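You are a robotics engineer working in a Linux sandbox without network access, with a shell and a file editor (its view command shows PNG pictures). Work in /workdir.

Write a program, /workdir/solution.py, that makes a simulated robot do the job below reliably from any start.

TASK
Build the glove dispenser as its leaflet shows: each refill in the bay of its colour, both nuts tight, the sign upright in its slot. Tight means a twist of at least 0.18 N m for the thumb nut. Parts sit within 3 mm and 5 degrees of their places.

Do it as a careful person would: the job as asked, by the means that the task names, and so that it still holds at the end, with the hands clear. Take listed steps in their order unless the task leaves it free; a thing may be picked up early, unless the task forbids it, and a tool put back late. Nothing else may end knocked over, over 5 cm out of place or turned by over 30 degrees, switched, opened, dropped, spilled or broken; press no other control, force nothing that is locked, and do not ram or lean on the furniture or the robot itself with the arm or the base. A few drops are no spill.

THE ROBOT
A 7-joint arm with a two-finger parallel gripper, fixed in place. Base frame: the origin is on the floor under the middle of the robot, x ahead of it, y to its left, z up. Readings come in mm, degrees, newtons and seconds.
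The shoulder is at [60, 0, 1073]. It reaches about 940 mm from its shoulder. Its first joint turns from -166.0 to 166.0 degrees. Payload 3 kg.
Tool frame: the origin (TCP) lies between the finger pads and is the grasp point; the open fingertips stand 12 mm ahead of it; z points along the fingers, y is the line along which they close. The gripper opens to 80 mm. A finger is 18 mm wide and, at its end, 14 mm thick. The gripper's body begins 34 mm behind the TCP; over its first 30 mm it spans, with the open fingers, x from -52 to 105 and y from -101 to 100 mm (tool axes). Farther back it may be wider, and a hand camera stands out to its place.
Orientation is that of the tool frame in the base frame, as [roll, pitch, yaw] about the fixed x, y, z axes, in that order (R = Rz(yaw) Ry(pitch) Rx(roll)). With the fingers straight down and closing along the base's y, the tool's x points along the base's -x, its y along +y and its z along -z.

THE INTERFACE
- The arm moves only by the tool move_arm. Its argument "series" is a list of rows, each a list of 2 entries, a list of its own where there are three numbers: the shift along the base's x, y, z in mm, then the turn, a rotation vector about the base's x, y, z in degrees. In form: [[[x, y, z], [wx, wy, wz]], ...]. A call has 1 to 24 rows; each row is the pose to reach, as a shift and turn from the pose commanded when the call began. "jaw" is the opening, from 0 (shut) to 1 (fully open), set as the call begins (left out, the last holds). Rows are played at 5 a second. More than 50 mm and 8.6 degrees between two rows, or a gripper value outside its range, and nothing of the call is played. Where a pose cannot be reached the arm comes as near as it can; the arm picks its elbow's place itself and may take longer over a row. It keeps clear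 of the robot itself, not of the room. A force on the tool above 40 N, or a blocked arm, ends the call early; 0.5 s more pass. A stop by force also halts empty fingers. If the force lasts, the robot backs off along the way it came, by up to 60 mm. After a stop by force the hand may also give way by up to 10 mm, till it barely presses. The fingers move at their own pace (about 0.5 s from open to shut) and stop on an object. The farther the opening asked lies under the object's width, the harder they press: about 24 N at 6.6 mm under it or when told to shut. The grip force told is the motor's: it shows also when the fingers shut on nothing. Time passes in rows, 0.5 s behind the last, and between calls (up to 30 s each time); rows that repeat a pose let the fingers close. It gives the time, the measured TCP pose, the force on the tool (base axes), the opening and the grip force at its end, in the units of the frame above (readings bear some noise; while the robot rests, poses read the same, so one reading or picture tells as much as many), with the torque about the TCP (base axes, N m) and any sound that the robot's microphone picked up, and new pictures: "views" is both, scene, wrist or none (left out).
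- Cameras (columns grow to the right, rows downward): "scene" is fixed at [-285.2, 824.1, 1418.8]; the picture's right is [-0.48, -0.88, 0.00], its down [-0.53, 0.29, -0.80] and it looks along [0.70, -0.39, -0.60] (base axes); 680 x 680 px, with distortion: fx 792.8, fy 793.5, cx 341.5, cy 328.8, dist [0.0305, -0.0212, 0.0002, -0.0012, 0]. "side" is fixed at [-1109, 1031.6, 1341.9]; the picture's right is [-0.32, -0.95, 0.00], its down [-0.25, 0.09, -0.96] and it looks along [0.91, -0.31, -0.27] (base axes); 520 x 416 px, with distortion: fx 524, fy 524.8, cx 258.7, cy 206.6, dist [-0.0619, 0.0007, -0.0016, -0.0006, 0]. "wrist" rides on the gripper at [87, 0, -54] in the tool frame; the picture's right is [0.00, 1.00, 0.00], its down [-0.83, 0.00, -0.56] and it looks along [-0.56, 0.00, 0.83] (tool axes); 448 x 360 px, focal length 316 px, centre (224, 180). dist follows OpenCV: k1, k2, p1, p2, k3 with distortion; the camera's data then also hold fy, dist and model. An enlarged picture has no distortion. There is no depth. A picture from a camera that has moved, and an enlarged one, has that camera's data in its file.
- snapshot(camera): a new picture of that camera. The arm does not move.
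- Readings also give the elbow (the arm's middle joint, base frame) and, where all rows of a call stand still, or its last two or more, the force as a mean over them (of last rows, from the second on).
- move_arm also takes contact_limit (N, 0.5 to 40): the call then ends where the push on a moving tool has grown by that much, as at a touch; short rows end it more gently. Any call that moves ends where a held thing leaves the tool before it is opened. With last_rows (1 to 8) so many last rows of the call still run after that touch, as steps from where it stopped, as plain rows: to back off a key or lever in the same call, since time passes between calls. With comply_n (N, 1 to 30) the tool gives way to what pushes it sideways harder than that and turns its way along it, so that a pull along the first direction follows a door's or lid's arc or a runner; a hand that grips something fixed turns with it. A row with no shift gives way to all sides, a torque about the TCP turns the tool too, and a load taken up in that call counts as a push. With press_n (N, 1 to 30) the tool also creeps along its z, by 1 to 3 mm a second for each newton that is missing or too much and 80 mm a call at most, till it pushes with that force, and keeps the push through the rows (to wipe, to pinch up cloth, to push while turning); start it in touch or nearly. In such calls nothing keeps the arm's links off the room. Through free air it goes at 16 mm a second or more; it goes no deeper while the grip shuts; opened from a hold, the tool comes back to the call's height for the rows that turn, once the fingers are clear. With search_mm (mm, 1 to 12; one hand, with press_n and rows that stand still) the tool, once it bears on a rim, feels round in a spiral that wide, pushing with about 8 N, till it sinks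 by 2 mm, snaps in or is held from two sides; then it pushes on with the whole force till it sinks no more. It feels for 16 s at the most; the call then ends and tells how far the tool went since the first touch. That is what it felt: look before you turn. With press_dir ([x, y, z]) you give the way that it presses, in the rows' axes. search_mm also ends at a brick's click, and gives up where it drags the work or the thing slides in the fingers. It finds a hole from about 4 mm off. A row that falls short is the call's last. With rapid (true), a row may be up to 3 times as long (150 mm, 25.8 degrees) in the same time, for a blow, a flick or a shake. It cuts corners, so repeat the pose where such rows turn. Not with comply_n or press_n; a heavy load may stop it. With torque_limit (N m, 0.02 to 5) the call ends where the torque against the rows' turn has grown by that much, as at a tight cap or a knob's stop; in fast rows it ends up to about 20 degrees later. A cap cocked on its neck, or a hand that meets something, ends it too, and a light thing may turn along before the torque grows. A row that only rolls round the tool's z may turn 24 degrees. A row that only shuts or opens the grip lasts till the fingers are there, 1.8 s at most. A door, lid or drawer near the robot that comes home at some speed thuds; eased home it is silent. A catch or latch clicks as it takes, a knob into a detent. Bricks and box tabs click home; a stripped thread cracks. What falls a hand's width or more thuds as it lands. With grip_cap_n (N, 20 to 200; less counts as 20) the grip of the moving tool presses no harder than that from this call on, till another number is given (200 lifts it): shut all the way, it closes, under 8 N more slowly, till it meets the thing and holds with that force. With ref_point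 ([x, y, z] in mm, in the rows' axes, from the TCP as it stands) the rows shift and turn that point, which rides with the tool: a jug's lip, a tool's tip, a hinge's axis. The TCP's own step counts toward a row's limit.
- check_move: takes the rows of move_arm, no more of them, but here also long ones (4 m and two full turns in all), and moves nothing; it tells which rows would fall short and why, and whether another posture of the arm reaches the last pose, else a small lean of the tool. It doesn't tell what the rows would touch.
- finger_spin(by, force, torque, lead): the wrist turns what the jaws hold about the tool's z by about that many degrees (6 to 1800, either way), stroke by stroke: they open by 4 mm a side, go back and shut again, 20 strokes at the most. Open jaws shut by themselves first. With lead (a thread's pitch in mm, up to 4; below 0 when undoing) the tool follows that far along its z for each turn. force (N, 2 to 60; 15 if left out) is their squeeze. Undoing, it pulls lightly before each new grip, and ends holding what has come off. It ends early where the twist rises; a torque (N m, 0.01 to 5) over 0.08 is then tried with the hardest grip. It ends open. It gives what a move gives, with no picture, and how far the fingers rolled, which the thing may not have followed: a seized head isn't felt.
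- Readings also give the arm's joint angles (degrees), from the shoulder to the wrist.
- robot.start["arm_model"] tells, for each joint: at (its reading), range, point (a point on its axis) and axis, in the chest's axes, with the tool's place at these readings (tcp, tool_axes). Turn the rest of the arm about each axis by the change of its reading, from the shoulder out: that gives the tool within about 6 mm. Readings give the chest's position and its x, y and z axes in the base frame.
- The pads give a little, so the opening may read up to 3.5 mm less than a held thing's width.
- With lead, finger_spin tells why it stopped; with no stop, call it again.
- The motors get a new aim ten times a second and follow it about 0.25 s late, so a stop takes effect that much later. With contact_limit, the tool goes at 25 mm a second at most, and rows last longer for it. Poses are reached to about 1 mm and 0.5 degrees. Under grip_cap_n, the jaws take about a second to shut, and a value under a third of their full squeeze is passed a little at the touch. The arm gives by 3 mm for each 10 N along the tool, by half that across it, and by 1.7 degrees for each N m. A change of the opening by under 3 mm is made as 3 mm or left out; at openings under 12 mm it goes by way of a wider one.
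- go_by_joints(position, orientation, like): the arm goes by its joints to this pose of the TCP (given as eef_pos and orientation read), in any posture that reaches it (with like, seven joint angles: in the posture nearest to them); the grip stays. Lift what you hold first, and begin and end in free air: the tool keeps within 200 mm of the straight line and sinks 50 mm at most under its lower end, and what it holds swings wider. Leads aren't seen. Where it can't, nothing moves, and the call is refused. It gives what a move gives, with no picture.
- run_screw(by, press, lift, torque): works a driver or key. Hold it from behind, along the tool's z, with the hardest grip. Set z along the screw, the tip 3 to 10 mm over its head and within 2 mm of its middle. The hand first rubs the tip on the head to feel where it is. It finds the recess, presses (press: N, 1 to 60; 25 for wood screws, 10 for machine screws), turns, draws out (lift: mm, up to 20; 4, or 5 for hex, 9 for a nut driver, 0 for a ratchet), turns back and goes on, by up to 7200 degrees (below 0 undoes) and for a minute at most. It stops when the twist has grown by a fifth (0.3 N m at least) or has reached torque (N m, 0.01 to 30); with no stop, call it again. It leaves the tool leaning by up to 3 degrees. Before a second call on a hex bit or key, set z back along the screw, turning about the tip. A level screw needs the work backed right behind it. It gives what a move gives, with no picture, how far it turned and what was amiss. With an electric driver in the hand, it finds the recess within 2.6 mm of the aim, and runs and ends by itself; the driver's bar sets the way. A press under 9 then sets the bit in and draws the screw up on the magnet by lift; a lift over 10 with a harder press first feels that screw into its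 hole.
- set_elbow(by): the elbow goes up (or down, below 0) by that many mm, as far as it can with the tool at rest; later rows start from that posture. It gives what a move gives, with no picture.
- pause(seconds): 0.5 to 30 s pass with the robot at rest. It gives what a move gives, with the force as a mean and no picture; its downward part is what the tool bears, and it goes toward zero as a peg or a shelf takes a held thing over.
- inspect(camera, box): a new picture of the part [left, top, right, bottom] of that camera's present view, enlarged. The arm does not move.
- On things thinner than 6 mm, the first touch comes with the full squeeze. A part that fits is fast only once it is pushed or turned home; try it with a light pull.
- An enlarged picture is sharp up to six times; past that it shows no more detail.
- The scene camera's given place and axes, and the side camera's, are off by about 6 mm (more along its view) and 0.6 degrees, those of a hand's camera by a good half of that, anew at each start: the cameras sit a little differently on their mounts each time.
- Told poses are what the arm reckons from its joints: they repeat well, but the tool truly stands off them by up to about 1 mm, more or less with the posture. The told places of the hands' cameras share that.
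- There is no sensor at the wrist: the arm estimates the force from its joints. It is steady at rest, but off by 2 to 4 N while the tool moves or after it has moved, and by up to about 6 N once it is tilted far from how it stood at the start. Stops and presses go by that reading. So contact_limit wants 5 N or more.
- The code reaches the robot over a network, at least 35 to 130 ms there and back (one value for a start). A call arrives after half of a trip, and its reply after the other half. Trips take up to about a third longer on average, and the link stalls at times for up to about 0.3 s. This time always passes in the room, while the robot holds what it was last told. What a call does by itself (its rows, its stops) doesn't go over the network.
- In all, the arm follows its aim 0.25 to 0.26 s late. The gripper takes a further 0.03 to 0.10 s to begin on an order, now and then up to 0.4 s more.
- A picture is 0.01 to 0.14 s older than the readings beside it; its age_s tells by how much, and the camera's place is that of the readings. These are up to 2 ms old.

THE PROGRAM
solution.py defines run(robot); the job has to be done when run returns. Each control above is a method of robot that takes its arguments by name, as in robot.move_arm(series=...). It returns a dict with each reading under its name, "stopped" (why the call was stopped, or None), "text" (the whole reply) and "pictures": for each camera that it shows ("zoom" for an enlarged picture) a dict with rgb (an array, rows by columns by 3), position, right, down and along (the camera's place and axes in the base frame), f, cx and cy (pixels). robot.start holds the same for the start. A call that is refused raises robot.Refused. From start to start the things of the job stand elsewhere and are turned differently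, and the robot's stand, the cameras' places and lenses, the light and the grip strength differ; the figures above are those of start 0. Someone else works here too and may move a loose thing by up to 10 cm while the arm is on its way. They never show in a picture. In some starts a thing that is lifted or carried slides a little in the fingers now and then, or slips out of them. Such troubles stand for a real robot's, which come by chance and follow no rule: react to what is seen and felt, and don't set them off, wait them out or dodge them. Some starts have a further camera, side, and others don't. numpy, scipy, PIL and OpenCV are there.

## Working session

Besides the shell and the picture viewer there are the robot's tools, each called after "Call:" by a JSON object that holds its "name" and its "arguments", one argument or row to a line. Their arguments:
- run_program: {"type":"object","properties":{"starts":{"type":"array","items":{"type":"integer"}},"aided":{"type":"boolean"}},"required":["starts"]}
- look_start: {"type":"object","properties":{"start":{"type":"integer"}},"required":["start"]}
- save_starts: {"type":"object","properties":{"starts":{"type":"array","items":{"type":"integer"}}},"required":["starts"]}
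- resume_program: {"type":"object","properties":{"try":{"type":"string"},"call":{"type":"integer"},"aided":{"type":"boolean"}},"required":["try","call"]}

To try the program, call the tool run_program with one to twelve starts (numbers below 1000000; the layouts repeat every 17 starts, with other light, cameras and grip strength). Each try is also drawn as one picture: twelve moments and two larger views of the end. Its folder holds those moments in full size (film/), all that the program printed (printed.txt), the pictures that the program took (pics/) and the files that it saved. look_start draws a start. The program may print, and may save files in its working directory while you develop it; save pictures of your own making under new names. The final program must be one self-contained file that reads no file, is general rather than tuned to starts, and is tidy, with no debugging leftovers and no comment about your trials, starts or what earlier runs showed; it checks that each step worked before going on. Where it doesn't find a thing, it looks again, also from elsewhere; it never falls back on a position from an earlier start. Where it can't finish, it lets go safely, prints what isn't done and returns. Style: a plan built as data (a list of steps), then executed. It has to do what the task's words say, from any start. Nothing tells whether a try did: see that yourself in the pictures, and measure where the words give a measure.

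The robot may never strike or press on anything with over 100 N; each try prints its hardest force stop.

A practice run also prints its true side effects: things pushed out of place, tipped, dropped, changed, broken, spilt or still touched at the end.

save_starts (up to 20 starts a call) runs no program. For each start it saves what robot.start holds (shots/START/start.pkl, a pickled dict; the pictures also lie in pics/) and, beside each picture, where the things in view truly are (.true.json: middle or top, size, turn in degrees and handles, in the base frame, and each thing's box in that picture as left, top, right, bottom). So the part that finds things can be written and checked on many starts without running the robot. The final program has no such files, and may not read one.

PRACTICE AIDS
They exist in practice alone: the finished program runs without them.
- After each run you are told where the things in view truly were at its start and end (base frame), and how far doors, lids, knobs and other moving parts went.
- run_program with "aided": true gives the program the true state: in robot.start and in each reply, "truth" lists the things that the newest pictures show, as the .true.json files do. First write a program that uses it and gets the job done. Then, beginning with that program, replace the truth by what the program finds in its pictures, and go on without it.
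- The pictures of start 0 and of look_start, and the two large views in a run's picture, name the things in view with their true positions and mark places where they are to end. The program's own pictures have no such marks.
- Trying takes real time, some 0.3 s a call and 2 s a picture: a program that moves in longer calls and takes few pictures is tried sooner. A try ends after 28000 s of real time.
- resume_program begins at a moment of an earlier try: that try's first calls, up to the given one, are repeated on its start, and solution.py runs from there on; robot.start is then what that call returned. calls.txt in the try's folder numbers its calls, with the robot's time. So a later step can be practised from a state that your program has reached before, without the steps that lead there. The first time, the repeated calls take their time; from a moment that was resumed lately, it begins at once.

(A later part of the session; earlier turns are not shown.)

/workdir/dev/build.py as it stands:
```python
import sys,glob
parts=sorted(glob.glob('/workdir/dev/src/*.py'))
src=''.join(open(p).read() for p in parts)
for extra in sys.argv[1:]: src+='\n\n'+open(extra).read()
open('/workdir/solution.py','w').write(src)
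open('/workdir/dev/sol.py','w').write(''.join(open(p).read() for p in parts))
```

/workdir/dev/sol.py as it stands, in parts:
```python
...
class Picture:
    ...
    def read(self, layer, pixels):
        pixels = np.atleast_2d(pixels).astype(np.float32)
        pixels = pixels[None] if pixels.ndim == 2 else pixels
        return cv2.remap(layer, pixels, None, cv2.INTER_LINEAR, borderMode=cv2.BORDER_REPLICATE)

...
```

```bash
cd /workdir && sed -n 1,330p dev/src/g_build.py
```

```text
# ---------------------------------------------------------------- handling the parts

TOUCH = 10      # the push, in N, that ends a part's way down
TWIST = 0.27    # the twist, in N m, that ends a nut's way down its thread
IN_PAD_PLANE = np.array([1, 0, 1, 0, 1, 0])
CARRY = 153     # how far over the plate a part's foot is carried
HOVER = 12      # how far over its entry a part is lined up
UNFIT = 10      # the cost of a pose that the hand cannot take


@dataclass
class Grasp:
    tool: np.ndarray = None     # the tool's pose that takes the part
    grip: np.ndarray = None     # the part's pose in the tool's frame
    gap: float = None           # the opening on the way in
    seat: np.ndarray = None     # the part's place on the base, either way round
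    cost: float = UNFIT


class Builder:
    """Takes parts, brings them to their seats and checks the outcome."""

    def __init__(self, robot):
        self.arm = Arm(robot)
        self.bench = Bench(self.arm, robot.start)
        self.seat = None        # the place on the base of the part in hand
        self.gauged = False     # whether it has been felt how low the part in hand hangs
        self.blocked = []       # the tool's poses that it could not come down to

    # taking

    def risk(self, tool, gap, obstacles):
        """Zero where the hand has room and reach to spare, UNFIT or more where it does not fit."""
        room = clearance(placed(body_boxes(), tool), obstacles)
        finger_room = clearance(placed(finger_boxes(gap), tool), obstacles)
        return (self.arm.strain(tool) + 4 * max(0, 1 - room / 14) ** 2 + max(0, 1 - finger_room / 5)
                + UNFIT * (room < 2 or finger_room < 0.5))

    def seat_risk(self, kind, seat, grip, obstacles):
        viewing = self.viewing_pose(kind, seat, grip, kind.entry + HOVER)
        return (self.risk(self.bench.base @ seat @ inverse(grip), kind.width + 6, obstacles)
                + min(3, self.arm.strain(viewing) / 2))

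    def setbacks(self, tool):
        """How often the fingers have met something on their way to about this pose."""
        return sum(apart(tool, other)[0] < 10 and abs(tool[:3, 1] @ other[:3, 1]) > 0.8 for other in self.blocked)

    def plan_grasp(self, part, seat):
        """The grasp that suits both the part's present place and its seat.

        The bar may be taken from one side with wide open fingers, but not so that one ends up behind the tray's rim.
        """
        kind, obstacles = part.kind, self.bench.boxes(without=part)
        inward = unit(difference(part.pose, self.bench.sign.home)[:3])
        spins = [turn(Z, angle) for angle in range(0, 360, 10 if kind.round else 180)]
        sides = (0, 6, -6, 12, -12, 18, -18) if kind is BAR else (0,)
        holds = [(0.4 * rank + abs(pitch) / 14,
                  hand_pose((0, offset, kind.shape.half[2] - kind.depth + abs(pitch) / 6), 90, pitch))
                 for rank, offset in enumerate(kind.offsets) for pitch in kind.pitches]
        ways = sorted(((3 / extra + abs(side) / 8, side, kind.width + extra + 2 * abs(side))
                       for side in sides for extra in (8, 12, 18)), key=first)
        best = Grasp()
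        for awkward, hold in sorted(holds, key=first):
            cost, place = min(((awkward + self.seat_risk(kind, seat @ spin, inverse(hold), obstacles), seat @ spin)
                               for spin in spins), key=first)
            for (more, side, gap), spin in itertools.product(ways, spins):
                lying = part.stance @ spin
                if cost + more < best.cost and side * np.sign(lying[:3, 0] @ inward) >= -6:
                    tool = lying @ shift(side) @ hold
                    roll = abs(wrap(heading_of(tool) - heading_of(self.arm.pose)))
                    total = cost + more + self.risk(tool, gap, obstacles) + 1.5 * self.setbacks(tool) + roll / 450
                    if total < best.cost:
                        best = Grasp(tool, inverse(hold), gap, place, total)
        return best

    def surround(self, part, seat):
        """Set the open fingers round a part, with looks at it on the way. Gives the grasp."""
        arm, bench, kind = self.arm, self.bench, part.kind
        above = None
        for _ in range(4):
            grasp = self.plan_grasp(part, seat)
            if grasp.tool is None:
                raise Trouble(f"no room to take the {kind.name}")
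            if above is not None and np.all(np.array(apart(raised(grasp.tool, 60), above)) < (15, 11)):
                break
            above = raised(grasp.tool, 60)
            bench.travel(above)
            bench.see_loose(part)
        clear = kind.depth + FINGER_TIP + 8
        arm.move(raised(grasp.tool, clear), jaw=grasp.gap / OPENING, contact_limit=BUMP)
        hold = inverse(part.stance) @ grasp.tool
        bench.see_loose(part)
        grasp.tool = part.stance @ hold
        self.come_down(grasp.tool, clear, kind)
        return grasp

    def come_down(self, tool, distance, kind):
        """Lower the open fingers round a part, from a distance over the tool's pose."""
        start = backed_off(tool, distance)
        up = difference(tool, start)[:3] / distance
        self.arm.settle(start, start[:3, 3])
        if self.arm.slide(difference(self.arm.pose, tool)[:3] @ up, 5, up, contact_limit=7):
            self.blocked.append(tool)
            raise Trouble(f"the fingers met something on their way round the {kind.name}")

    def take(self, part, grasp):
        """Shut the fingers that stand round a part, and lift it."""
        arm = self.arm
        arm.set_jaws(0)
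        if not self.holds(part.kind, grasp.grip):
            self.blocked.append(grasp.tool)
            raise Trouble(f"the fingers missed the {part.kind.name}")
        part.grip = from_twist(to_twist(inverse(arm.pose) @ grasp.tool) * IN_PAD_PLANE) @ grasp.grip
        part.last, self.seat = arm.pose @ part.grip, grasp.seat
        if stop := arm.slide(25, 6):
            raise Trouble(stop)

    def holds(self, kind, grip):
        width = kind.across(grip)
        return max(width - 4, width / 2) < self.arm.gap < width + 1.5

    # standing fallen parts up and making room

    def turning_costs(self, part, poses, holds, limit=UNFIT):
        """What each hold costs with the part at each of the poses. The wrist had better not lean over the far side."""
        bench, kind, others, costs = self.bench, part.kind, self.bench.boxes(without=part), []
        for pose in poses:
            own, outward = [(pose, kind.shape.half)], carry(turn(Z, self.arm.azimuth(pose[:3, 3])), X)
            floor = shift(*pose[:2, 3], min(lowest(own), bench.table + TRAY_FLOOR) - 10), np.array([400, 400, 10])
            obstacles = others + own + [floor]
            crowding = 4 * max(0, 1 - clearance(own, others) / 25)
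            for awkward, hold in itertools.chain(*holds):
                tool = pose @ hold
                risk = self.risk(tool, kind.opening(inverse(hold)), obstacles) if tool[2, 2] < -0.4 else np.inf
                lean = 3 * (1 + tool[2, 2]) ** 2 + 8 * min(0, tool[:3, 2] @ outward) ** 2
                costs.append(risk + awkward + lean + crowding + 3 * self.setbacks(tool) if risk < limit else np.inf)
        return np.reshape(costs, (len(poses), len(holds), len(holds[0])))

    def plan_turn(self, part, away):
        """A grasp of a part and where to set it down: upright, or else on end or on its side for a next turn.

        It goes to a place that has been cleared and, if a pose to keep away from is given, further off that.
        """
        bench, kind, half = self.bench, part.kind, part.kind.shape.half
        homes = [level(other.home) @ turn(Z, angle) for other in bench.parts for angle in (0, 180)
                 if abs(other.kind.shape.half[1] - half[1]) < 5
                 and (away is None or apart(other.home, away)[0] > apart(part.pose, away)[0] + 20)]
        holds = kind.turning_holds((8, 1, -3))
        stages = [kind.flips] + [[turn(axis, 90), turn(axis, -90)] for axis in (X, Y) if half[0] < half[2]]
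        rests, onward = [], np.zeros((0, len(holds), len(holds[0])))
        for ways in stages:
            poses = [kind.resting(home @ way, bench.table + TRAY_FLOOR) for home in homes for way in ways]
            poses = [pose for pose in poses if clearance([(pose, half)], bench.boxes(without=part)) > 6]
            costs = self.turning_costs(part, poses, holds)
            if ways is not stages[0]:
                costs += (costs + onward.min(0, initial=np.inf)).min((1, 2), keepdims=True) + UNFIT
            rests, onward = rests + poses, np.concatenate([onward, costs])
        totals = self.turning_costs(part, [part.pose], holds) + onward
        for cost, goal, way in sorted((costs.min(), *index) for index in np.ndindex(totals.shape[:2])
                                      for costs in [totals[index]] if costs.min() < np.inf)[:60]:
            hold, rest = holds[way][totals[goal, way].argmin()][1], rests[goal]
            tools = [part.pose @ hold, rest @ hold]
            over = [at_height(tool, bench.table + 260) for tool in tools]
            if self.arm.reaches([over[0], tools[0], *over, tools[1]]):
                return Grasp(tools[0], inverse(hold), kind.opening(inverse(hold)), cost=cost), rest
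        return None, None

    def stand_up(self, part, away=None):
        """Take a part, turn it and set it down at a cleared place. Gives whether there was a way to."""
        grasp, rest = self.plan_turn(part, away)
        if not grasp:
            return False
        self.bench.travel(backed_off(grasp.tool, 55))
        self.bench.see_loose(part)
        grasp.tool = part.pose @ inverse(grasp.grip)
        self.arm.move(backed_off(grasp.tool, 45), jaw=grasp.gap / OPENING, contact_limit=BUMP)
        self.come_down(grasp.tool, 45, part.kind)
        self.take(part, grasp)
        self.set_down(rest)
        return self.leave(part)

    def topple(self, part):
        """Push the bar over that stands on its edge, to the side with more room. Gives whether there was enough."""
        arm, bench, half = self.arm, self.bench, part.kind.shape.half
        obstacles, pushes = bench.boxes(without=part), []
        inward = unit(difference(part.pose, bench.sign.home)[:3])
        for side, heading, along in itertools.product((0, 180), range(0, 360, 90), (0, 40, -40)):
            frame = shift(*part.pose[:3, 3]) @ turn(Z, bearing(part.pose[:3, 2]) + side)
            tools = [frame @ hand_pose((x, along, half[0] + FINGER_TIP - 8), heading) for x in (-30, 6)]
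            room = clearance([(frame @ shift(half[0] + half[2], 0, half[2] - half[0]), half)], obstacles)
            cost = sum(self.risk(tool, 0, obstacles) for tool in tools) + 3 * self.setbacks(tools[0])
            pushes.append((cost - min(room, 10) / 2 - frame[:3, 0] @ inward + abs(along) / 40, *tools))
        cost, start, end = min(pushes, key=first)
        if cost > UNFIT / 2:
            return False
        bench.travel(raised(start, 40))
        arm.set_jaws(0)
        self.come_down(start, 40, part.kind)
        arm.move(end, step=4, contact_limit=BUMP)
        arm.slide(30, 8)
        return self.leave(part)

    def plan_pull(self, part, top):
        """Where to press on a part that lies flat, and the shifts that bring it to where it is easiest to take."""
        bench, own = self.bench, [(part.pose, part.kind.shape.half)]
        obstacles = [box for box in bench.boxes(without=part) if highest([box]) > lowest(own) + 3]
        least, paths = min(clearance(own, obstacles), 3) - 0.5, [[np.eye(4)]]
        for way in range(0, 360, 20):
            steps = [shift(*carry(turn(Z, way), X * far)) for far in range(3, 61, 3)]
            free = list(itertools.takewhile(lambda step: clearance(placed(own, step), obstacles) > least, steps))
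            paths += [free[:count] for count in (6, 12, 20) if count <= len(free)]
        ends = [path[-1] @ part.pose for path in paths]
        costs = self.turning_costs(part, ends, part.kind.turning_holds((1,)), np.inf).min((1, 2))
        costs += [bench.stray(end) / 8 + len(path) / 20 for end, path in zip(ends, paths)]
        starts = [hand_pose(top, heading, pitch) for heading in range(0, 360, 30) for pitch in (0, 15, -20, -32)]
        pulls = [(cost + risk + tilt_of(start @ DOWN) / 20, start, path)
                 for cost, path in zip(costs, paths) if cost < costs[0] - 0.5 for start in starts
                 if (risk := max(self.risk(tool, 0, obstacles) for tool in (start, path[-1] @ start))) < UNFIT]
        return min(pulls, key=first, default=(0, None, None))[1:]

    def drag(self, part):
        """Press on a part that lies flat and pull it to a better place. Gives whether there was a way to."""
        arm, bench, half = self.arm, self.bench, part.kind.shape.half
        flatness = abs(part.pose[2, half.argmin()])
        top = part.pose[:3, 3] + Z * (half.min() / max(flatness, 0.7) + FINGER_TIP)
        if flatness < 0.7 or any(np.linalg.norm(top - tool[:3, 3]) < 5 for tool in self.blocked):
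            return False
        start, path = self.plan_pull(part, top)
        if not path:
            return False
        self.blocked.append(start)
        bench.travel(at_height(start, bench.safe_height(start)))
        arm.set_jaws(0)
        arm.move(raised(start, 12), contact_limit=BUMP)
        if arm.slide(-24, 2, contact_limit=7):
            arm.play(map(to_twist, path), press_n=10, press_dir=[0, 0, -1])
        arm.slide(30, 8)
        return self.leave(part)

    def leave(self, part):
        """Rise from a part that has been moved, and that has now to be found anew."""
        self.get_clear()
        part.forget()
        return True

    def right(self, part):
        """Do the next thing towards standing a fallen part up. Gives whether there was a way to."""
        if part.kind is BAR and abs(part.pose[2, 0]) > 0.9:
            return self.topple(part)
        return self.bench.stray(part.pose) > 0 and self.drag(part) or self.stand_up(part)

    def make_room(self, part, loose):
        """Pull a part into the open, or else move a neighbour away. Gives whether there was a way to."""
        gaps = {other: apart(other.pose, part.pose)[0] for other in loose if not other.fallen}
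        neighbours = [other for other in sorted(gaps, key=gaps.get) if gaps[other] < 140]
        return self.drag(part) or any(self.stand_up(other, part.pose) for other in neighbours)

    def choose(self, kind, seat):
        """A loose part of a kind that can be taken. Fallen parts are first stood up, and room is made if need be."""
        way_in = [(self.bench.base @ raised(seat, 50), kind.shape.half + Z * 50)]
        for _ in range(10):
            self.bench.survey()
            loose = sorted((part for part in self.bench.parts if part.seat is None), key=lambda part: -part.pose[2, 3])
            if any(self.right(part) for part in loose if part.fallen):
                continue
            costs = {part: UNFIT if part.fallen else self.plan_grasp(part, seat).cost
                     for part in loose if part.kind is kind}
            wanted = min(costs, key=lambda part: costs[part] - UNFIT * self.is_over(part.pose, seat))
            in_the_way = next((part for part in loose if part.fallen and clearance(part.boxes(), way_in) < 1), None)
            if costs[wanted] < UNFIT and not in_the_way:
                return wanted
            if not self.make_room(in_the_way or wanted, loose):
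                break
        raise Trouble(f"no room to take the {kind.name}")

    # bringing to the seat

    def see_load(self, pictures):
        """Bring the held part's pose in the fingers up to date.

        The sign shows edge-on, which tells only roughly how low it hangs. Once that has been felt, it is kept.
        """
        bench, part, tool = self.bench, self.bench.held, self.arm.pose
        sinks, give, enough = (0, 6, -6), 3, 0.8
        if part.kind is SIGN:
            sinks, give, enough = (0,) if self.gauged else (0, 7, 14, 21, 28), 0.05, 0.92
        slack = (2, 1.5, 2, 0.5, 1.5, 0.01) if part.kind.round else (4, 1.5, give, 0.35, 4, 0.25)
        slips = sorted(itertools.product((0, 7, -7), sinks, (0, 6, -6, 12, -12)), key=np.linalg.norm)
        guesses = [tool @ shift(x, 0, z) @ turn(Y, pitch) @ part.grip for x, z, pitch in slips]
        fit = best_fit(pictures, part.kind.shape, guesses, slack, boxes_of(bench.base_shape, bench.base), enough,
                       (*RADII, 0.4), tool[:3, :3])
        if fit.support < 0.55 or not self.holds(part.kind, part.grip):
            raise BadGrip(f"the {part.kind.name} does not sit in the fingers as it should")
        part.grip, part.pose = inverse(tool) @ fit.pose, fit.pose

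    def over_seat(self, height):
        """The tool's pose that holds the part at a height over its seat."""
        return self.bench.base @ raised(self.seat, height) @ inverse(self.bench.held.grip)

    def off_seat(self):
        """The held part's shift and turn from its seat, in the seat's axes."""
        return to_twist(inverse(self.bench.base @ self.seat) @ self.arm.pose @ self.bench.held.grip)

    def entry_point(self, kind, seat, grip):
        """Where the part's end on the camera's side first meets the base."""
        return carry(self.bench.base @ raised(seat, kind.entry), kind.corner(grip))

    def viewing_pose(self, kind, seat, grip, height):
        """Over the seat, but held back or aside so that the camera sees the entry past the part."""
        base, entry = self.bench.base, self.entry_point(kind, seat, grip)
        tool = base @ raised(seat, height) @ inverse(grip)
        aside = shift(y=26 * np.sign((base[:3, 3] - entry) @ tool[:3, 1]) * {BAR: 1, SIGN: -1}.get(kind, 0))
        camera = tool @ self.bench.lens
        sight, forward = camera[:3, :3] @ [0, -0.46, 1], unit(tool[:3, 0] * [1, 1, 0])
        back = (camera[:3, 3] + sight * (entry[2] - camera[2, 3]) / sight[2] - entry) @ forward
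        return shift(*(-np.clip(back, 0, {BAR: 0, NUT: 60}.get(kind, 25)) * forward)) @ tool @ aside

    def sight(self, height, go):
        """Go to a height over the seat and look at the held part and the base. Gives the close-up of the entry."""
        arm, bench, part = self.arm, self.bench, self.bench.held
        kind, over = part.kind, self.over_seat(height)
        aside = difference(over, self.viewing_pose(kind, self.seat, part.grip, height))[:3]
        options = [shift(*(aside * share)) @ over for share in (1, 0.8, 0.6, 0.4, 0.2)]
        go(next((pose for pose in options if arm.strain(pose) < UNFIT), over))
        whole, entry, corner = bench.snap(), self.entry_point(kind, self.seat, part.grip), kind.corner(part.grip)
        if kind.round or kind is BAR:
            close, own = bench.zoom(whole, [entry], 45), bench.zoom(whole, [carry(part.pose, corner - kind.foot)], 70)
        else:
            close = own = bench.zoom(whole, [entry, carry(part.pose, corner)], 50)
        self.see_load([whole, own])
```

```bash
cd /workdir && sed -n 331,640p dev/src/g_build.py
```

```text
        bench.refit_base([whole, close])
        if self.risk(self.over_seat(4), kind.width, bench.boxes(without=part)) >= UNFIT:
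            raise BadGrip(f"the hand cannot bring the {kind.name} home with this grip")
        return close

    def gauge(self):
        """Feel how low the sign hangs, by a light touch on the wall of its slot."""
        arm, sign = self.arm, self.bench.held
        self.hover(self.over_seat(SLOT_TOP + 22) @ shift(y=4), SIGN.foot)
        if not arm.slide(-30, 1.25, contact_limit=6):
            raise Trouble("the sign misses the wall of its slot")
        sign.grip, self.gauged = shift(z=self.off_seat()[2] - SLOT_TOP + 1) @ sign.grip, True
        arm.slide(HOVER, 3)

    def line_up(self):
        """Bring the held part near its entry, by looks from two heights."""
        kind, self.gauged = self.bench.held.kind, False
        self.sight(CARRY - carry(self.seat, kind.foot)[2], self.bench.travel)
        if kind is SIGN:
            self.gauge()
        self.bench.refine_base(self.sight(kind.entry + HOVER, self.arm.move))

    def hover(self, goal, point):
        """Come down to a pose just over the entry, with the given point of the held part true to its place."""
        arm = self.arm
        arm.move(raised(goal, 5), step=15, swing=3)
        arm.slide(goal[2, 3] - arm.pose[2, 3], 4)
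        arm.settle(goal, carry(goal @ self.bench.held.grip, point))

    def lower(self, push):
        """Lower the held part until it bears, slowly near its seat."""
        for end, step in ((6, 4), (-3, 1.5)):
            height = self.off_seat()[2]
            if height > end + 2 and self.arm.slide(end - height, step, contact_limit=push):
                return

    def set_in(self):
        """Lower the held part squarely."""
        kind = self.bench.held.kind
        self.hover(self.over_seat(kind.entry + 4), kind.foot)
        if not self.arm.slide(-9, 2, contact_limit=TOUCH):
            self.lower(TOUCH)

    def tip_in(self):
        """Wiggle one corner of the held part between the walls, push it to their end, and bring the other end down."""
        part = self.bench.held
        corner, entry = part.kind.corner(part.grip), part.kind.entry
        end = np.sign(corner[1])

        def tipped(across, along, height, tilt=3.0):
            pose = shift(across, end * along, height) @ shift(*corner) @ turn(X, -end * tilt) @ shift(*-corner)
            return self.bench.base @ self.seat @ pose @ inverse(part.grip)

        start = tipped(0, -2.5, entry + 2)
        wiggle = [tipped(2 * np.sin(k * np.pi / 4), -2.5, entry + 2 - k / 4) for k in range(1, 25)]
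        finish = [tipped(0, along, entry - 4) for along in (-1.5, -0.5, 0.5, 1.5, 2, 2)]
        finish += [tipped(0, 2, height) for height in np.linspace(entry - 5, 3, 6)]
        finish += [tipped(0, 2 * share, 3, 3 * share) for share in (0.8, 0.6, 0.4, 0.2, 0)]
        self.hover(start, corner)
        for origin, poses in ((start, wiggle), (wiggle[-1], finish)):
            if self.arm.play([difference(origin, pose) for pose in poses], contact_limit=1.2 * TOUCH):
                return
        self.lower(TOUCH)

    def feel_round(self):
        self.arm.play([np.zeros(6)] * 5, press_n=10, search_mm=3, press_dir=[0, 0, -1])

    def straighten(self, height):
        """Set the held part true about the point where it has entered: a cheek's stud, or the middle of its foot."""
        arm, part = self.arm, self.bench.held
        pivot = part.kind.foot + Z * min(part.kind.entry - height, 2 * part.kind.shape.half[2]) / 2
        pivot = carry(part.grip, pivot + Y * STUD_Y * self.seat[1, 1] * (part.kind is CHEEK))
        goal = self.over_seat(height + 2)
        goal = shift(*(carry(arm.pose, pivot) - carry(goal, pivot))[:2]) @ goal
        arm.move(goal, step=3, swing=1)
        arm.settle(goal, carry(goal, pivot))

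    def insert(self):
        """Bring the held part into its seat. Where it catches on a stud, feel round; where it jams, set it true."""
        arm, bench, part = self.arm, self.bench, self.bench.held
        kind, jam = part.kind, np.inf
        if kind is SIGN or part.caught and not kind.drilled:
            self.tip_in()
        else:
            self.set_in()
        for _ in range(6):
            arm.rest()
            if kind.drilled and abs(self.off_seat()[2]) < 1.6 and self.holds(kind, part.grip):
                return
            self.see_load(bench.closely(kind, bench.snap(), arm.pose))
            off = self.off_seat()
            aside, height, tilt = np.linalg.norm(off[:2]), off[2], abs(off[3]) * (not kind.round)
            high_end = height + kind.mark * np.radians(tilt)
            if height > -3.5 and high_end < (4.5 if kind.drilled else kind.entry - 5) and aside < 7:
                return
            entered = high_end < kind.entry - 3
            if not kind.drilled or high_end < 4.5 or tilt > 8 or not entered and (aside > 2.5 or tilt > 2):
                break
            if entered and height < jam - 2:
                jam = height
                self.straighten(height)
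                self.lower(1.5 * TOUCH)
            else:
                self.feel_round()
        part.caught = True
        raise Trouble(f"the {kind.name} does not go into its place")

    def open_round(self, kind, width):
        """Open in two steps, so that the fingers neither swing out against a neighbour nor flick the sign over."""
        arm = self.arm
        if kind is SIGN:
            arm.set_jaws(width + 3.5)
            arm.note(arm.ask("pause", seconds=1.5))
        else:
            arm.set_jaws(arm.gap - 1)
        arm.set_jaws(width + kind.leeway)

    def let_go(self):
        arm, part = self.arm, self.bench.held
        if arm.force[2] > 5:
            arm.slide(0.3 * (arm.force[2] - 3), 1)
        width = part.kind.across(part.grip)
        part.pose, part.grip = arm.pose @ part.grip, None
        self.open_round(part.kind, width)

    def set_down(self, pose):
        """Set the held part down at a pose away from its seat."""
        arm, part = self.arm, self.bench.held
        tool = pose @ inverse(part.grip)
        self.bench.travel(raised(tool, 25))
        arm.settle(raised(tool, 25), carry(pose, part.kind.foot) + Z * 25)
        arm.slide(-35, 2, contact_limit=TOUCH)
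        if part.kind is SIGN and arm.pose[2, 3] > tool[2, 3] + 5:
            self.feel_round()
        self.let_go()

    def is_over(self, pose, seat):
        return np.linalg.norm(difference(pose, self.bench.base @ seat)[:2]) < 30

    def fell_home(self, part, seat):
        """Whether a part that was lost over its seat sits in it."""
        with contextlib.suppress(BaseMoved):
            return self.is_over(part.last, seat) and self.bench.check_seat(part, seat)
        return False

    def fit(self, place):
        """Bring a part to the named place, and make sure that it sits there."""
        bench = self.bench
        kind, seat = places(bench.colours)[place]
        if not bench.held:
            if any(part.kind is kind and self.fell_home(part, seat) for part in bench.missing()):
                return
            part = self.choose(kind, seat)
            self.take(part, self.surround(part, seat))
        part = bench.held
        self.line_up()
        self.insert()
        self.let_go()
        if kind is NUT:
            bench.book(part, self.seat)
            return
        part.forget()
        self.arm.slide(50, 8)
        if not bench.check_seat(part, self.seat):
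            raise Trouble(f"the {kind.name} does not sit in its place")

    def steady(self, place):
        """The slot lets the sign lean. If it does, stand it upright between the nearly shut fingers."""
        arm, bench = self.arm, self.bench
        sign, seat = bench.sign, places(bench.colours)[place][1]
        for _ in range(4):
            if sign.seat is None:
                self.fit(place)
            if tilt_of(sign.seat) < 1.7:
                return
            sign.pose = bench.base @ level(sign.seat @ shift(*SIGN.foot)) @ shift(*-SIGN.foot)
            tool = self.plan_grasp(sign, seat).tool
            if tool is None:
                raise Trouble("no room to reach the sign")
            bench.travel(raised(tool, 50))
            self.come_down(tool, 50, SIGN)
            self.open_round(SIGN, SIGN.width)
            arm.slide(50, 8)
            if not bench.check_seat(sign, seat):
                raise Trouble("the sign does not sit in its place")
        raise Trouble("the sign does not stay upright")

    # the nuts

    def follow_nut(self, nut, home):
        """Keep the open fingers level with a nut on its stud. Gives the nut's height over its home."""
        arm, bench = self.arm, self.bench
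        bench.see_loose(nut)
        point = carry(nut.pose, -NUT.foot - Z * NUT.depth)
        if np.linalg.norm((point - arm.pose[:3, 3])[:2]) < 3.5:
            point[:2] = arm.pose[:2, 3]
        tool = hand_pose(point, heading_of(arm.pose))
        arm.move(tool, step=5)
        arm.settle(tool, point)
        height = (inverse(bench.base @ home) @ nut.pose)[2, 3]
        nut.seat = raised(home, height)
        return height

    def run_down(self, nut, distance):
        """Turn a nut on in strokes of half a turn, so far down its thread or until its twist rises."""
        arm, start = self.arm, self.arm.pose[2, 3]
        stroke = [np.r_[-Z * LEAD / 2, -Z * 180] * row / 22 for row in (*range(1, 23), 22)]
        for _ in range(int(np.ceil(2 * distance / LEAD))):
            arm.unwind()
            arm.set_jaws(0)
            stop = arm.play(stroke, torque_limit=TWIST)
            arm.set_jaws(NUT.width + NUT.leeway)
            if stop:
                break
        nut.pose = raised(nut.pose, arm.pose[2, 3] - start)

    def stands_fast(self):
        """Turn a nut on with the hardest grip. Once it stands fast, its facets ripple through the pads."""
        arm = self.arm
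        arm.set_jaws(0)
        gaps = []
        for angle in (55, 7, 7, 7, 7, 7, 7, 7):
            arm.move(spun(arm.pose, angle))
            gaps.append(arm.gap)
        arm.set_jaws(NUT.width + NUT.leeway)
        return np.diff(gaps).max() > 0.15 and np.diff(gaps).min() < -0.15

    def tighten(self, place):
        """Spin the nut at the named place down its stud until it takes the full twist."""
        arm, bench = self.arm, self.bench
        home = raised(places(bench.colours)[place][1], -THREAD)
        nut = next(part for part in bench.parts if part.seat is not None and apart(part.seat, home)[0] < 12)
        if apart(arm.pose, nut.pose)[0] > 20:
            self.surround(nut, nut.seat)
        arm.set_jaws(NUT.width + NUT.leeway)
        for _ in range(10):
            arm.unwind()
            height = self.follow_nut(nut, home)
            if height < 2 and self.stands_fast():
                break
            self.run_down(nut, np.clip(height + 1, 0.5, 4))
        else:
            raise Trouble("the thumb nut does not come tight")
        arm.slide(40, 8)
        if not bench.check_seat(nut, home):
            raise Trouble("the thumb nut does not sit in its place")

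    # the other steps

    def find(self, thing):
        {"base": self.bench.find_base, "parts": self.bench.survey}[thing]()

    def calibrate(self, _):
        self.bench.calibrate()

    def check(self, _):
        self.bench.check_all()

    def withdraw(self, _):
        self.bench.travel(self.bench.park)

    def get_clear(self):
        """Take stock of what the fingers hold, and rise over everything."""
        arm, bench, part = self.arm, self.bench, self.bench.held
        arm.rest()
        if part and not self.holds(part.kind, part.grip):
            part.pose, part.grip = arm.pose @ part.grip, None
        if not bench.held and arm.reply["finger_force"] > 5:
            arm.set_jaws(arm.gap + 12)
        arm.slide(max(5, bench.safe_height(arm.pose) - arm.pose[2, 3]), 8)

    def put_back(self):
        """Set the held part down where it was taken from."""
        self.set_down(self.bench.held.last)
        self.get_clear()

    def recover(self, trouble):
        """Make ready for another attempt at a step."""
        arm, bench = self.arm, self.bench
        self.get_clear()
        if bench.held and (isinstance(trouble, BadGrip) or self.seat is None):
            self.put_back()
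        if not bench.held:
            for part in bench.parts:
                if part.seat is None:
                    part.forget()
        if bench.base is not None and isinstance(trouble, BaseMoved):
            bench.follow_base()

    def give_up(self):
        """Put down what is held and get the hand out of the way."""
        for _ in range(ATTEMPTS):
            with contextlib.suppress(Trouble):
                self.get_clear()
                if self.bench.held:
                    self.put_back()
                return
```

```bash
cd /workdir && python dev/build.py dev/dbg.py && python -c "import ast;ast.parse(open('solution.py').read())" && awk 'length>120' dev/sol.py | wc -l && cat dev/dbg.py && cat dev/ov.sh && cat dev/judge.py
```

```text
0
import sys, pickle, traceback, time as _time
np.set_printoptions(precision=2, suppress=True, linewidth=220)
LOG = []; STATES = {}; CUR = {}
class Spy:
    def __init__(self, robot):
        self._r = robot; self.start = robot.start; self.Refused = robot.Refused; self.n = 0; self.truth = {}; CUR["spy"] = self
    def __getattr__(self, name):
        def call(**kw):
            r = getattr(self._r, name)(**kw); self.n += 1
            if name == "check_move": print(f"  #{self.n} CHECK {len(kw['series'])}", r["text"].split("truth")[0][:130].replace("\n", " "))
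            if r.get("truth"): CUR["truth"] = r["truth"]
            for t in r.get("truth") or []:
                if not all(k in t for k in ("centre", "yaw", "tilt")): continue
                old = self.truth.setdefault(t["name"], [])
                if not any(np.linalg.norm(np.subtract(t["centre"], o["centre"])) < 1.9 and abs(wrap(t["yaw"] - o["yaw"])) < 1.9 and abs(t["tilt"] - o["tilt"]) < 1.9 for o in old):
                    old.append(t); print("   TRUE", t["name"], t["centre"], t["yaw"], t["tilt"])
            if "eef_pos" in r and name not in ("snapshot", "inspect"):
                o = {k: (round(float(v), 2) if isinstance(v, float) else v) for k, v in kw.items() if k != "series"}
                s = kw.get("series")
                print(f"  #{self.n} t{r['time_s']:.0f} {name[:6]} {len(s) if s else ''} {s[-1] if s else ''} {o or ''} -> {r['eef_pos']} F{r['contact_force']} g{r['finger_gap']}/{r['finger_force']} q{[round(q) for q in r['joint angles']]} {r['stopped'] or ''}")
                if r["stopped"] or name not in ("move_arm", "pause") or "sound" in r["text"] or "hear" in r["text"]: print("     TEXT", " | ".join(l for l in r["text"].splitlines() if not l.startswith(("time_s", "eef_pos", "orient", "contact_f", "finger_g", "finger_f", "joint", "elbow", "chest", "truth"))))
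            return r
        return call
_fit_shape = fit_shape
def overlay(pic, shape, pose, boxes):
    k = 1.4
    im = cv2.resize((255 * (np.clip(pic.image[..., ::-1], 0, 255) / 255.) ** .7).astype(np.uint8), None, fx=k, fy=k, interpolation=cv2.INTER_CUBIC)
    m = Matches(pic, shape, pose, boxes, 0.6)
    if m.count:
        for u, ok in zip(pic.project(carry(pose, m.local))[0], m.near * m.firmness):
            cv2.circle(im, tuple((((u + .5) * k - .5) * 8).astype(int).tolist()), 7, (0, 255, 0) if ok > .5 else (0, 0, 255), -1, cv2.LINE_AA, 3)
    return im
def fit_shape(pictures, shape, guess, slack, boxes=(), *a, **kw):
    f = _fit_shape(pictures, shape, guess, slack, boxes, *a, **kw); CUR["fits"] = CUR.get("fits", 0) + 1
    who = sys._getframe(1).f_code.co_name
    if who in ("refine_base",): show(f, who, 1, pictures, shape, guess, boxes)
    if shape is NUT.shape and len(pictures) == 1 and pictures[0].focus > 400 and not a: print(f" NUTZOOM sup {f.support:.2f} col {f.colour:.2f} seen {f.seen:.2f} at {f.pose[:3, 3]} pic {pictures[0].n}")
    return f
def show(f, who, tries, pictures, shape, guess, boxes):
    n = len(LOG); LOG.append(0)
    print(f" FIT{n} {who} x{tries} sup {f.support:.2f} col {f.colour:.2f} seen {f.seen:.2f} moved {to_twist(inverse(guess) @ f.pose)} at {f.pose[:3, 3]} yaw {bearing(f.pose[:3, 0]):.2f} pics {[getattr(p, 'n', None) for p in pictures]}")
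    if who != "spot_fallen" or f.support > 0.55: cv2.imwrite(f"fit{n:03d}.jpg", np.hstack([overlay(p, shape, f.pose, boxes) for p in pictures]))
    be = CUR["builder"].bench
    STATES[n] = dict(who=who, pics=[(getattr(p, "n", None), p.camera, p.fingers) for p in pictures], tool=be.arm.pose, gap=be.arm.gap, mount=be.mount, base=be.base, colours=be.colours, seat=CUR["builder"].seat,
                     parts=[(p.kind.name, p.pose, p.last, p.grip, p.seat) for p in be.parts], homes=[p.home for p in be.parts], guess=guess, result=f.pose, truth=CUR.get('truth'))
_best_fit = best_fit
def best_fit(pictures, shape, guesses, slack, boxes, *a, **kw):
    CUR["fits"] = 0
    f = _best_fit(pictures, shape, guesses, slack, boxes, *a, **kw)
    who = sys._getframe(1).f_code.co_name
    if who == "spot_part": return f
    show(f, "spot_fallen" if who == "<listcomp>" else who, CUR["fits"] - 1, pictures, shape, guesses[0], boxes)
    return f
_picture = Bench.picture
def _numbered(self, data):
    p = _picture(self, data); p.n = CUR["spy"].n; return p
Bench.picture = _numbered
_init = Builder.__init__
def _binit(self, robot):
    _init(self, robot); CUR["builder"] = self
Builder.__init__ = _binit
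def _trace(cls, name):
    fn = getattr(cls, name)
    def w(self, *a, **k):
        if name not in ("plan_grasp", "off_seat", "spot_base", "pose_at_seat"): print(f"> {name}", *[x if isinstance(x, str) else x.name if isinstance(x, Kind) else x.kind.name for x in a if isinstance(x, (Kind, Part, str))])
        try:
            r = fn(self, *a, **k)
        except Trouble as e:
            if not hasattr(e, "told"): print(f"! {name}: {type(e).__name__} {e}"); e.told = 1
            raise
        if name == "plan_grasp": print(f" GRASP {a[0].kind.name} cost {r.cost:.2f}", "" if r.tool is None else f"gap {r.gap} grip {to_twist(inverse(r.grip))[:3]} pitch {np.degrees(np.arccos(min(1,-r.tool[2,2]))):.0f} posture {np.array(self.arm.posture(r.tool))} {np.array(self.arm.posture(self.bench.base @ r.seat @ inverse(r.grip)))}")
        if name == "spot_fallen": print(" FALLEN", None if a[0].pose is None else (a[0].pose[:3, 3], a[0].pose[2, :3]))
        if name == "plan_turn" and not r[0]: print(" TURN none")
        elif name == "plan_turn": print(f" TURN cost {r[0].cost:.2f} gap {r[0].gap} at {inverse(r[0].grip)[:3, 3]} tool z {r[0].tool[:3, 2]} x {r[0].tool[:3, 0]} then z {(r[1] @ inverse(r[0].grip))[:3, 2]} rest {r[1][:3, 3]} up {r[1][2, :3]}")
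        if name == "plan_pull": print(" PULL", r[1] and r[1][-1][:3, 3])
        if name == "off_seat": print(" OFF", r)
        if name == "spot_base": print(" SPOT", r and (round(r.support, 2), round(r.seen, 2), r.pose[:3, 3], round(bearing(r.pose[:3, 0]), 2)))
        if name == "pose_at_seat": print(" SEAT", a[0].kind.name, None if r is None else to_twist(inverse(self.base @ a[1]) @ r))
        if name in ("follow_nut", "stands_fast"): print(" HEIGHT", name, r)
        if name == "confirm": print(" CONFIRM", None if a[0].pose is None else a[0].pose[:3, 3])
        if name == "calibrate" and cls is Bench: print(" MOUNT", to_twist(self.mount), "BASE", self.base[:3, 3], bearing(self.base[:3, 0]))
        if name == "survey": print(" PARTS", [(p.kind.name, None if p.pose is None else np.round(p.pose[:3, 3], 1).tolist()) for p in self.parts if p.seat is None])
        return r
    setattr(cls, name, w)
for _n in "spot_fallen find_base follow_base calibrate confirm spot_base pose_at_seat check_seat check_all survey".split(): _trace(Bench, _n)
for _n in "drag plan_pull plan_turn stand_up topple set_down plan_grasp surround take line_up tip_in feel_round straighten insert off_seat let_go put_back steady gauge fit follow_nut run_down stands_fast tighten withdraw recover give_up".split(): _trace(Builder, _n)
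_run = run
def run(robot):
    print("wall", _time.strftime("%H:%M:%S"))
    try:
        _run(Spy(robot))
    except Exception:
        print(traceback.format_exc()[-700:])
    pickle.dump(STATES, open("states.pkl", "wb"))
    print("cpu", _time.process_time(), "wall", _time.strftime("%H:%M:%S")); print(("\u200b" * 1) + " " * 2600)
#!/bin/bash
for d in /workdir/runs/$1_start*; do echo "== $(basename $d): $(grep -v '^\s*$' $d/printed.txt | sed 's/  */ /g' | grep -E '^!|^> (feel|straighten|put_back|give|follow_base|INJECT|stand_up)|Could|built|Error|CONFIRM None|FALLEN None|passed its limit.*$' | grep -v TEXT | sed 's/^ #\([0-9]*\) .*passed its limit.*/STOP#\1/; s/Trouble //; s/; the commanded.*//' | cut -c1-90 | uniq -c | sed 's/^ *1 //; s/^ *//' | head -${2:-14} | tr '\n' '|')"; done
"""stdin: one line per try: start; base x y yaw; cheek x y; cheek; blue; green; orange; bar; sign; nut; nut"""
import sys,numpy as np
from scipy.optimize import least_squares
for l in sys.stdin:
    if not l.strip(): continue
    f=[np.array(t.split(),float) for t in l.split(';')]; s=int(f[0][0]); b=f[1]; P=np.array(f[2:])
    def loc(v):
        a=np.radians(v[2]); R=np.array([[np.cos(a),-np.sin(a)],[np.sin(a),np.cos(a)]]); return (P-v[:2])@R
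    L=loc(b); T=np.array([[np.sign(L[0,0])*109,0],[np.sign(L[1,0])*109,0],*[[round(L[k,0]/60)*60,0] for k in (2,3,4)],[0,44],[0,74.5],[np.sign(L[7,0])*109,44],[np.sign(L[8,0])*109,44]])
    v=least_squares(lambda v:np.r_[(loc(v)-T)[[7,8]].ravel(),v[:2]-b[:2],(v[2]-b[2])],b).x
    E=loc(v)-T; e=np.linalg.norm(E,axis=1)
    print(s,'bays',T[2:5,0].astype(int),'cheeks',e[:2].round(1),'refills',e[2:5].round(1),'bar',e[5].round(1),'sign',E[6].round(1),'nuts',e[7:].round(1),'WORST',e.max().round(1))
```

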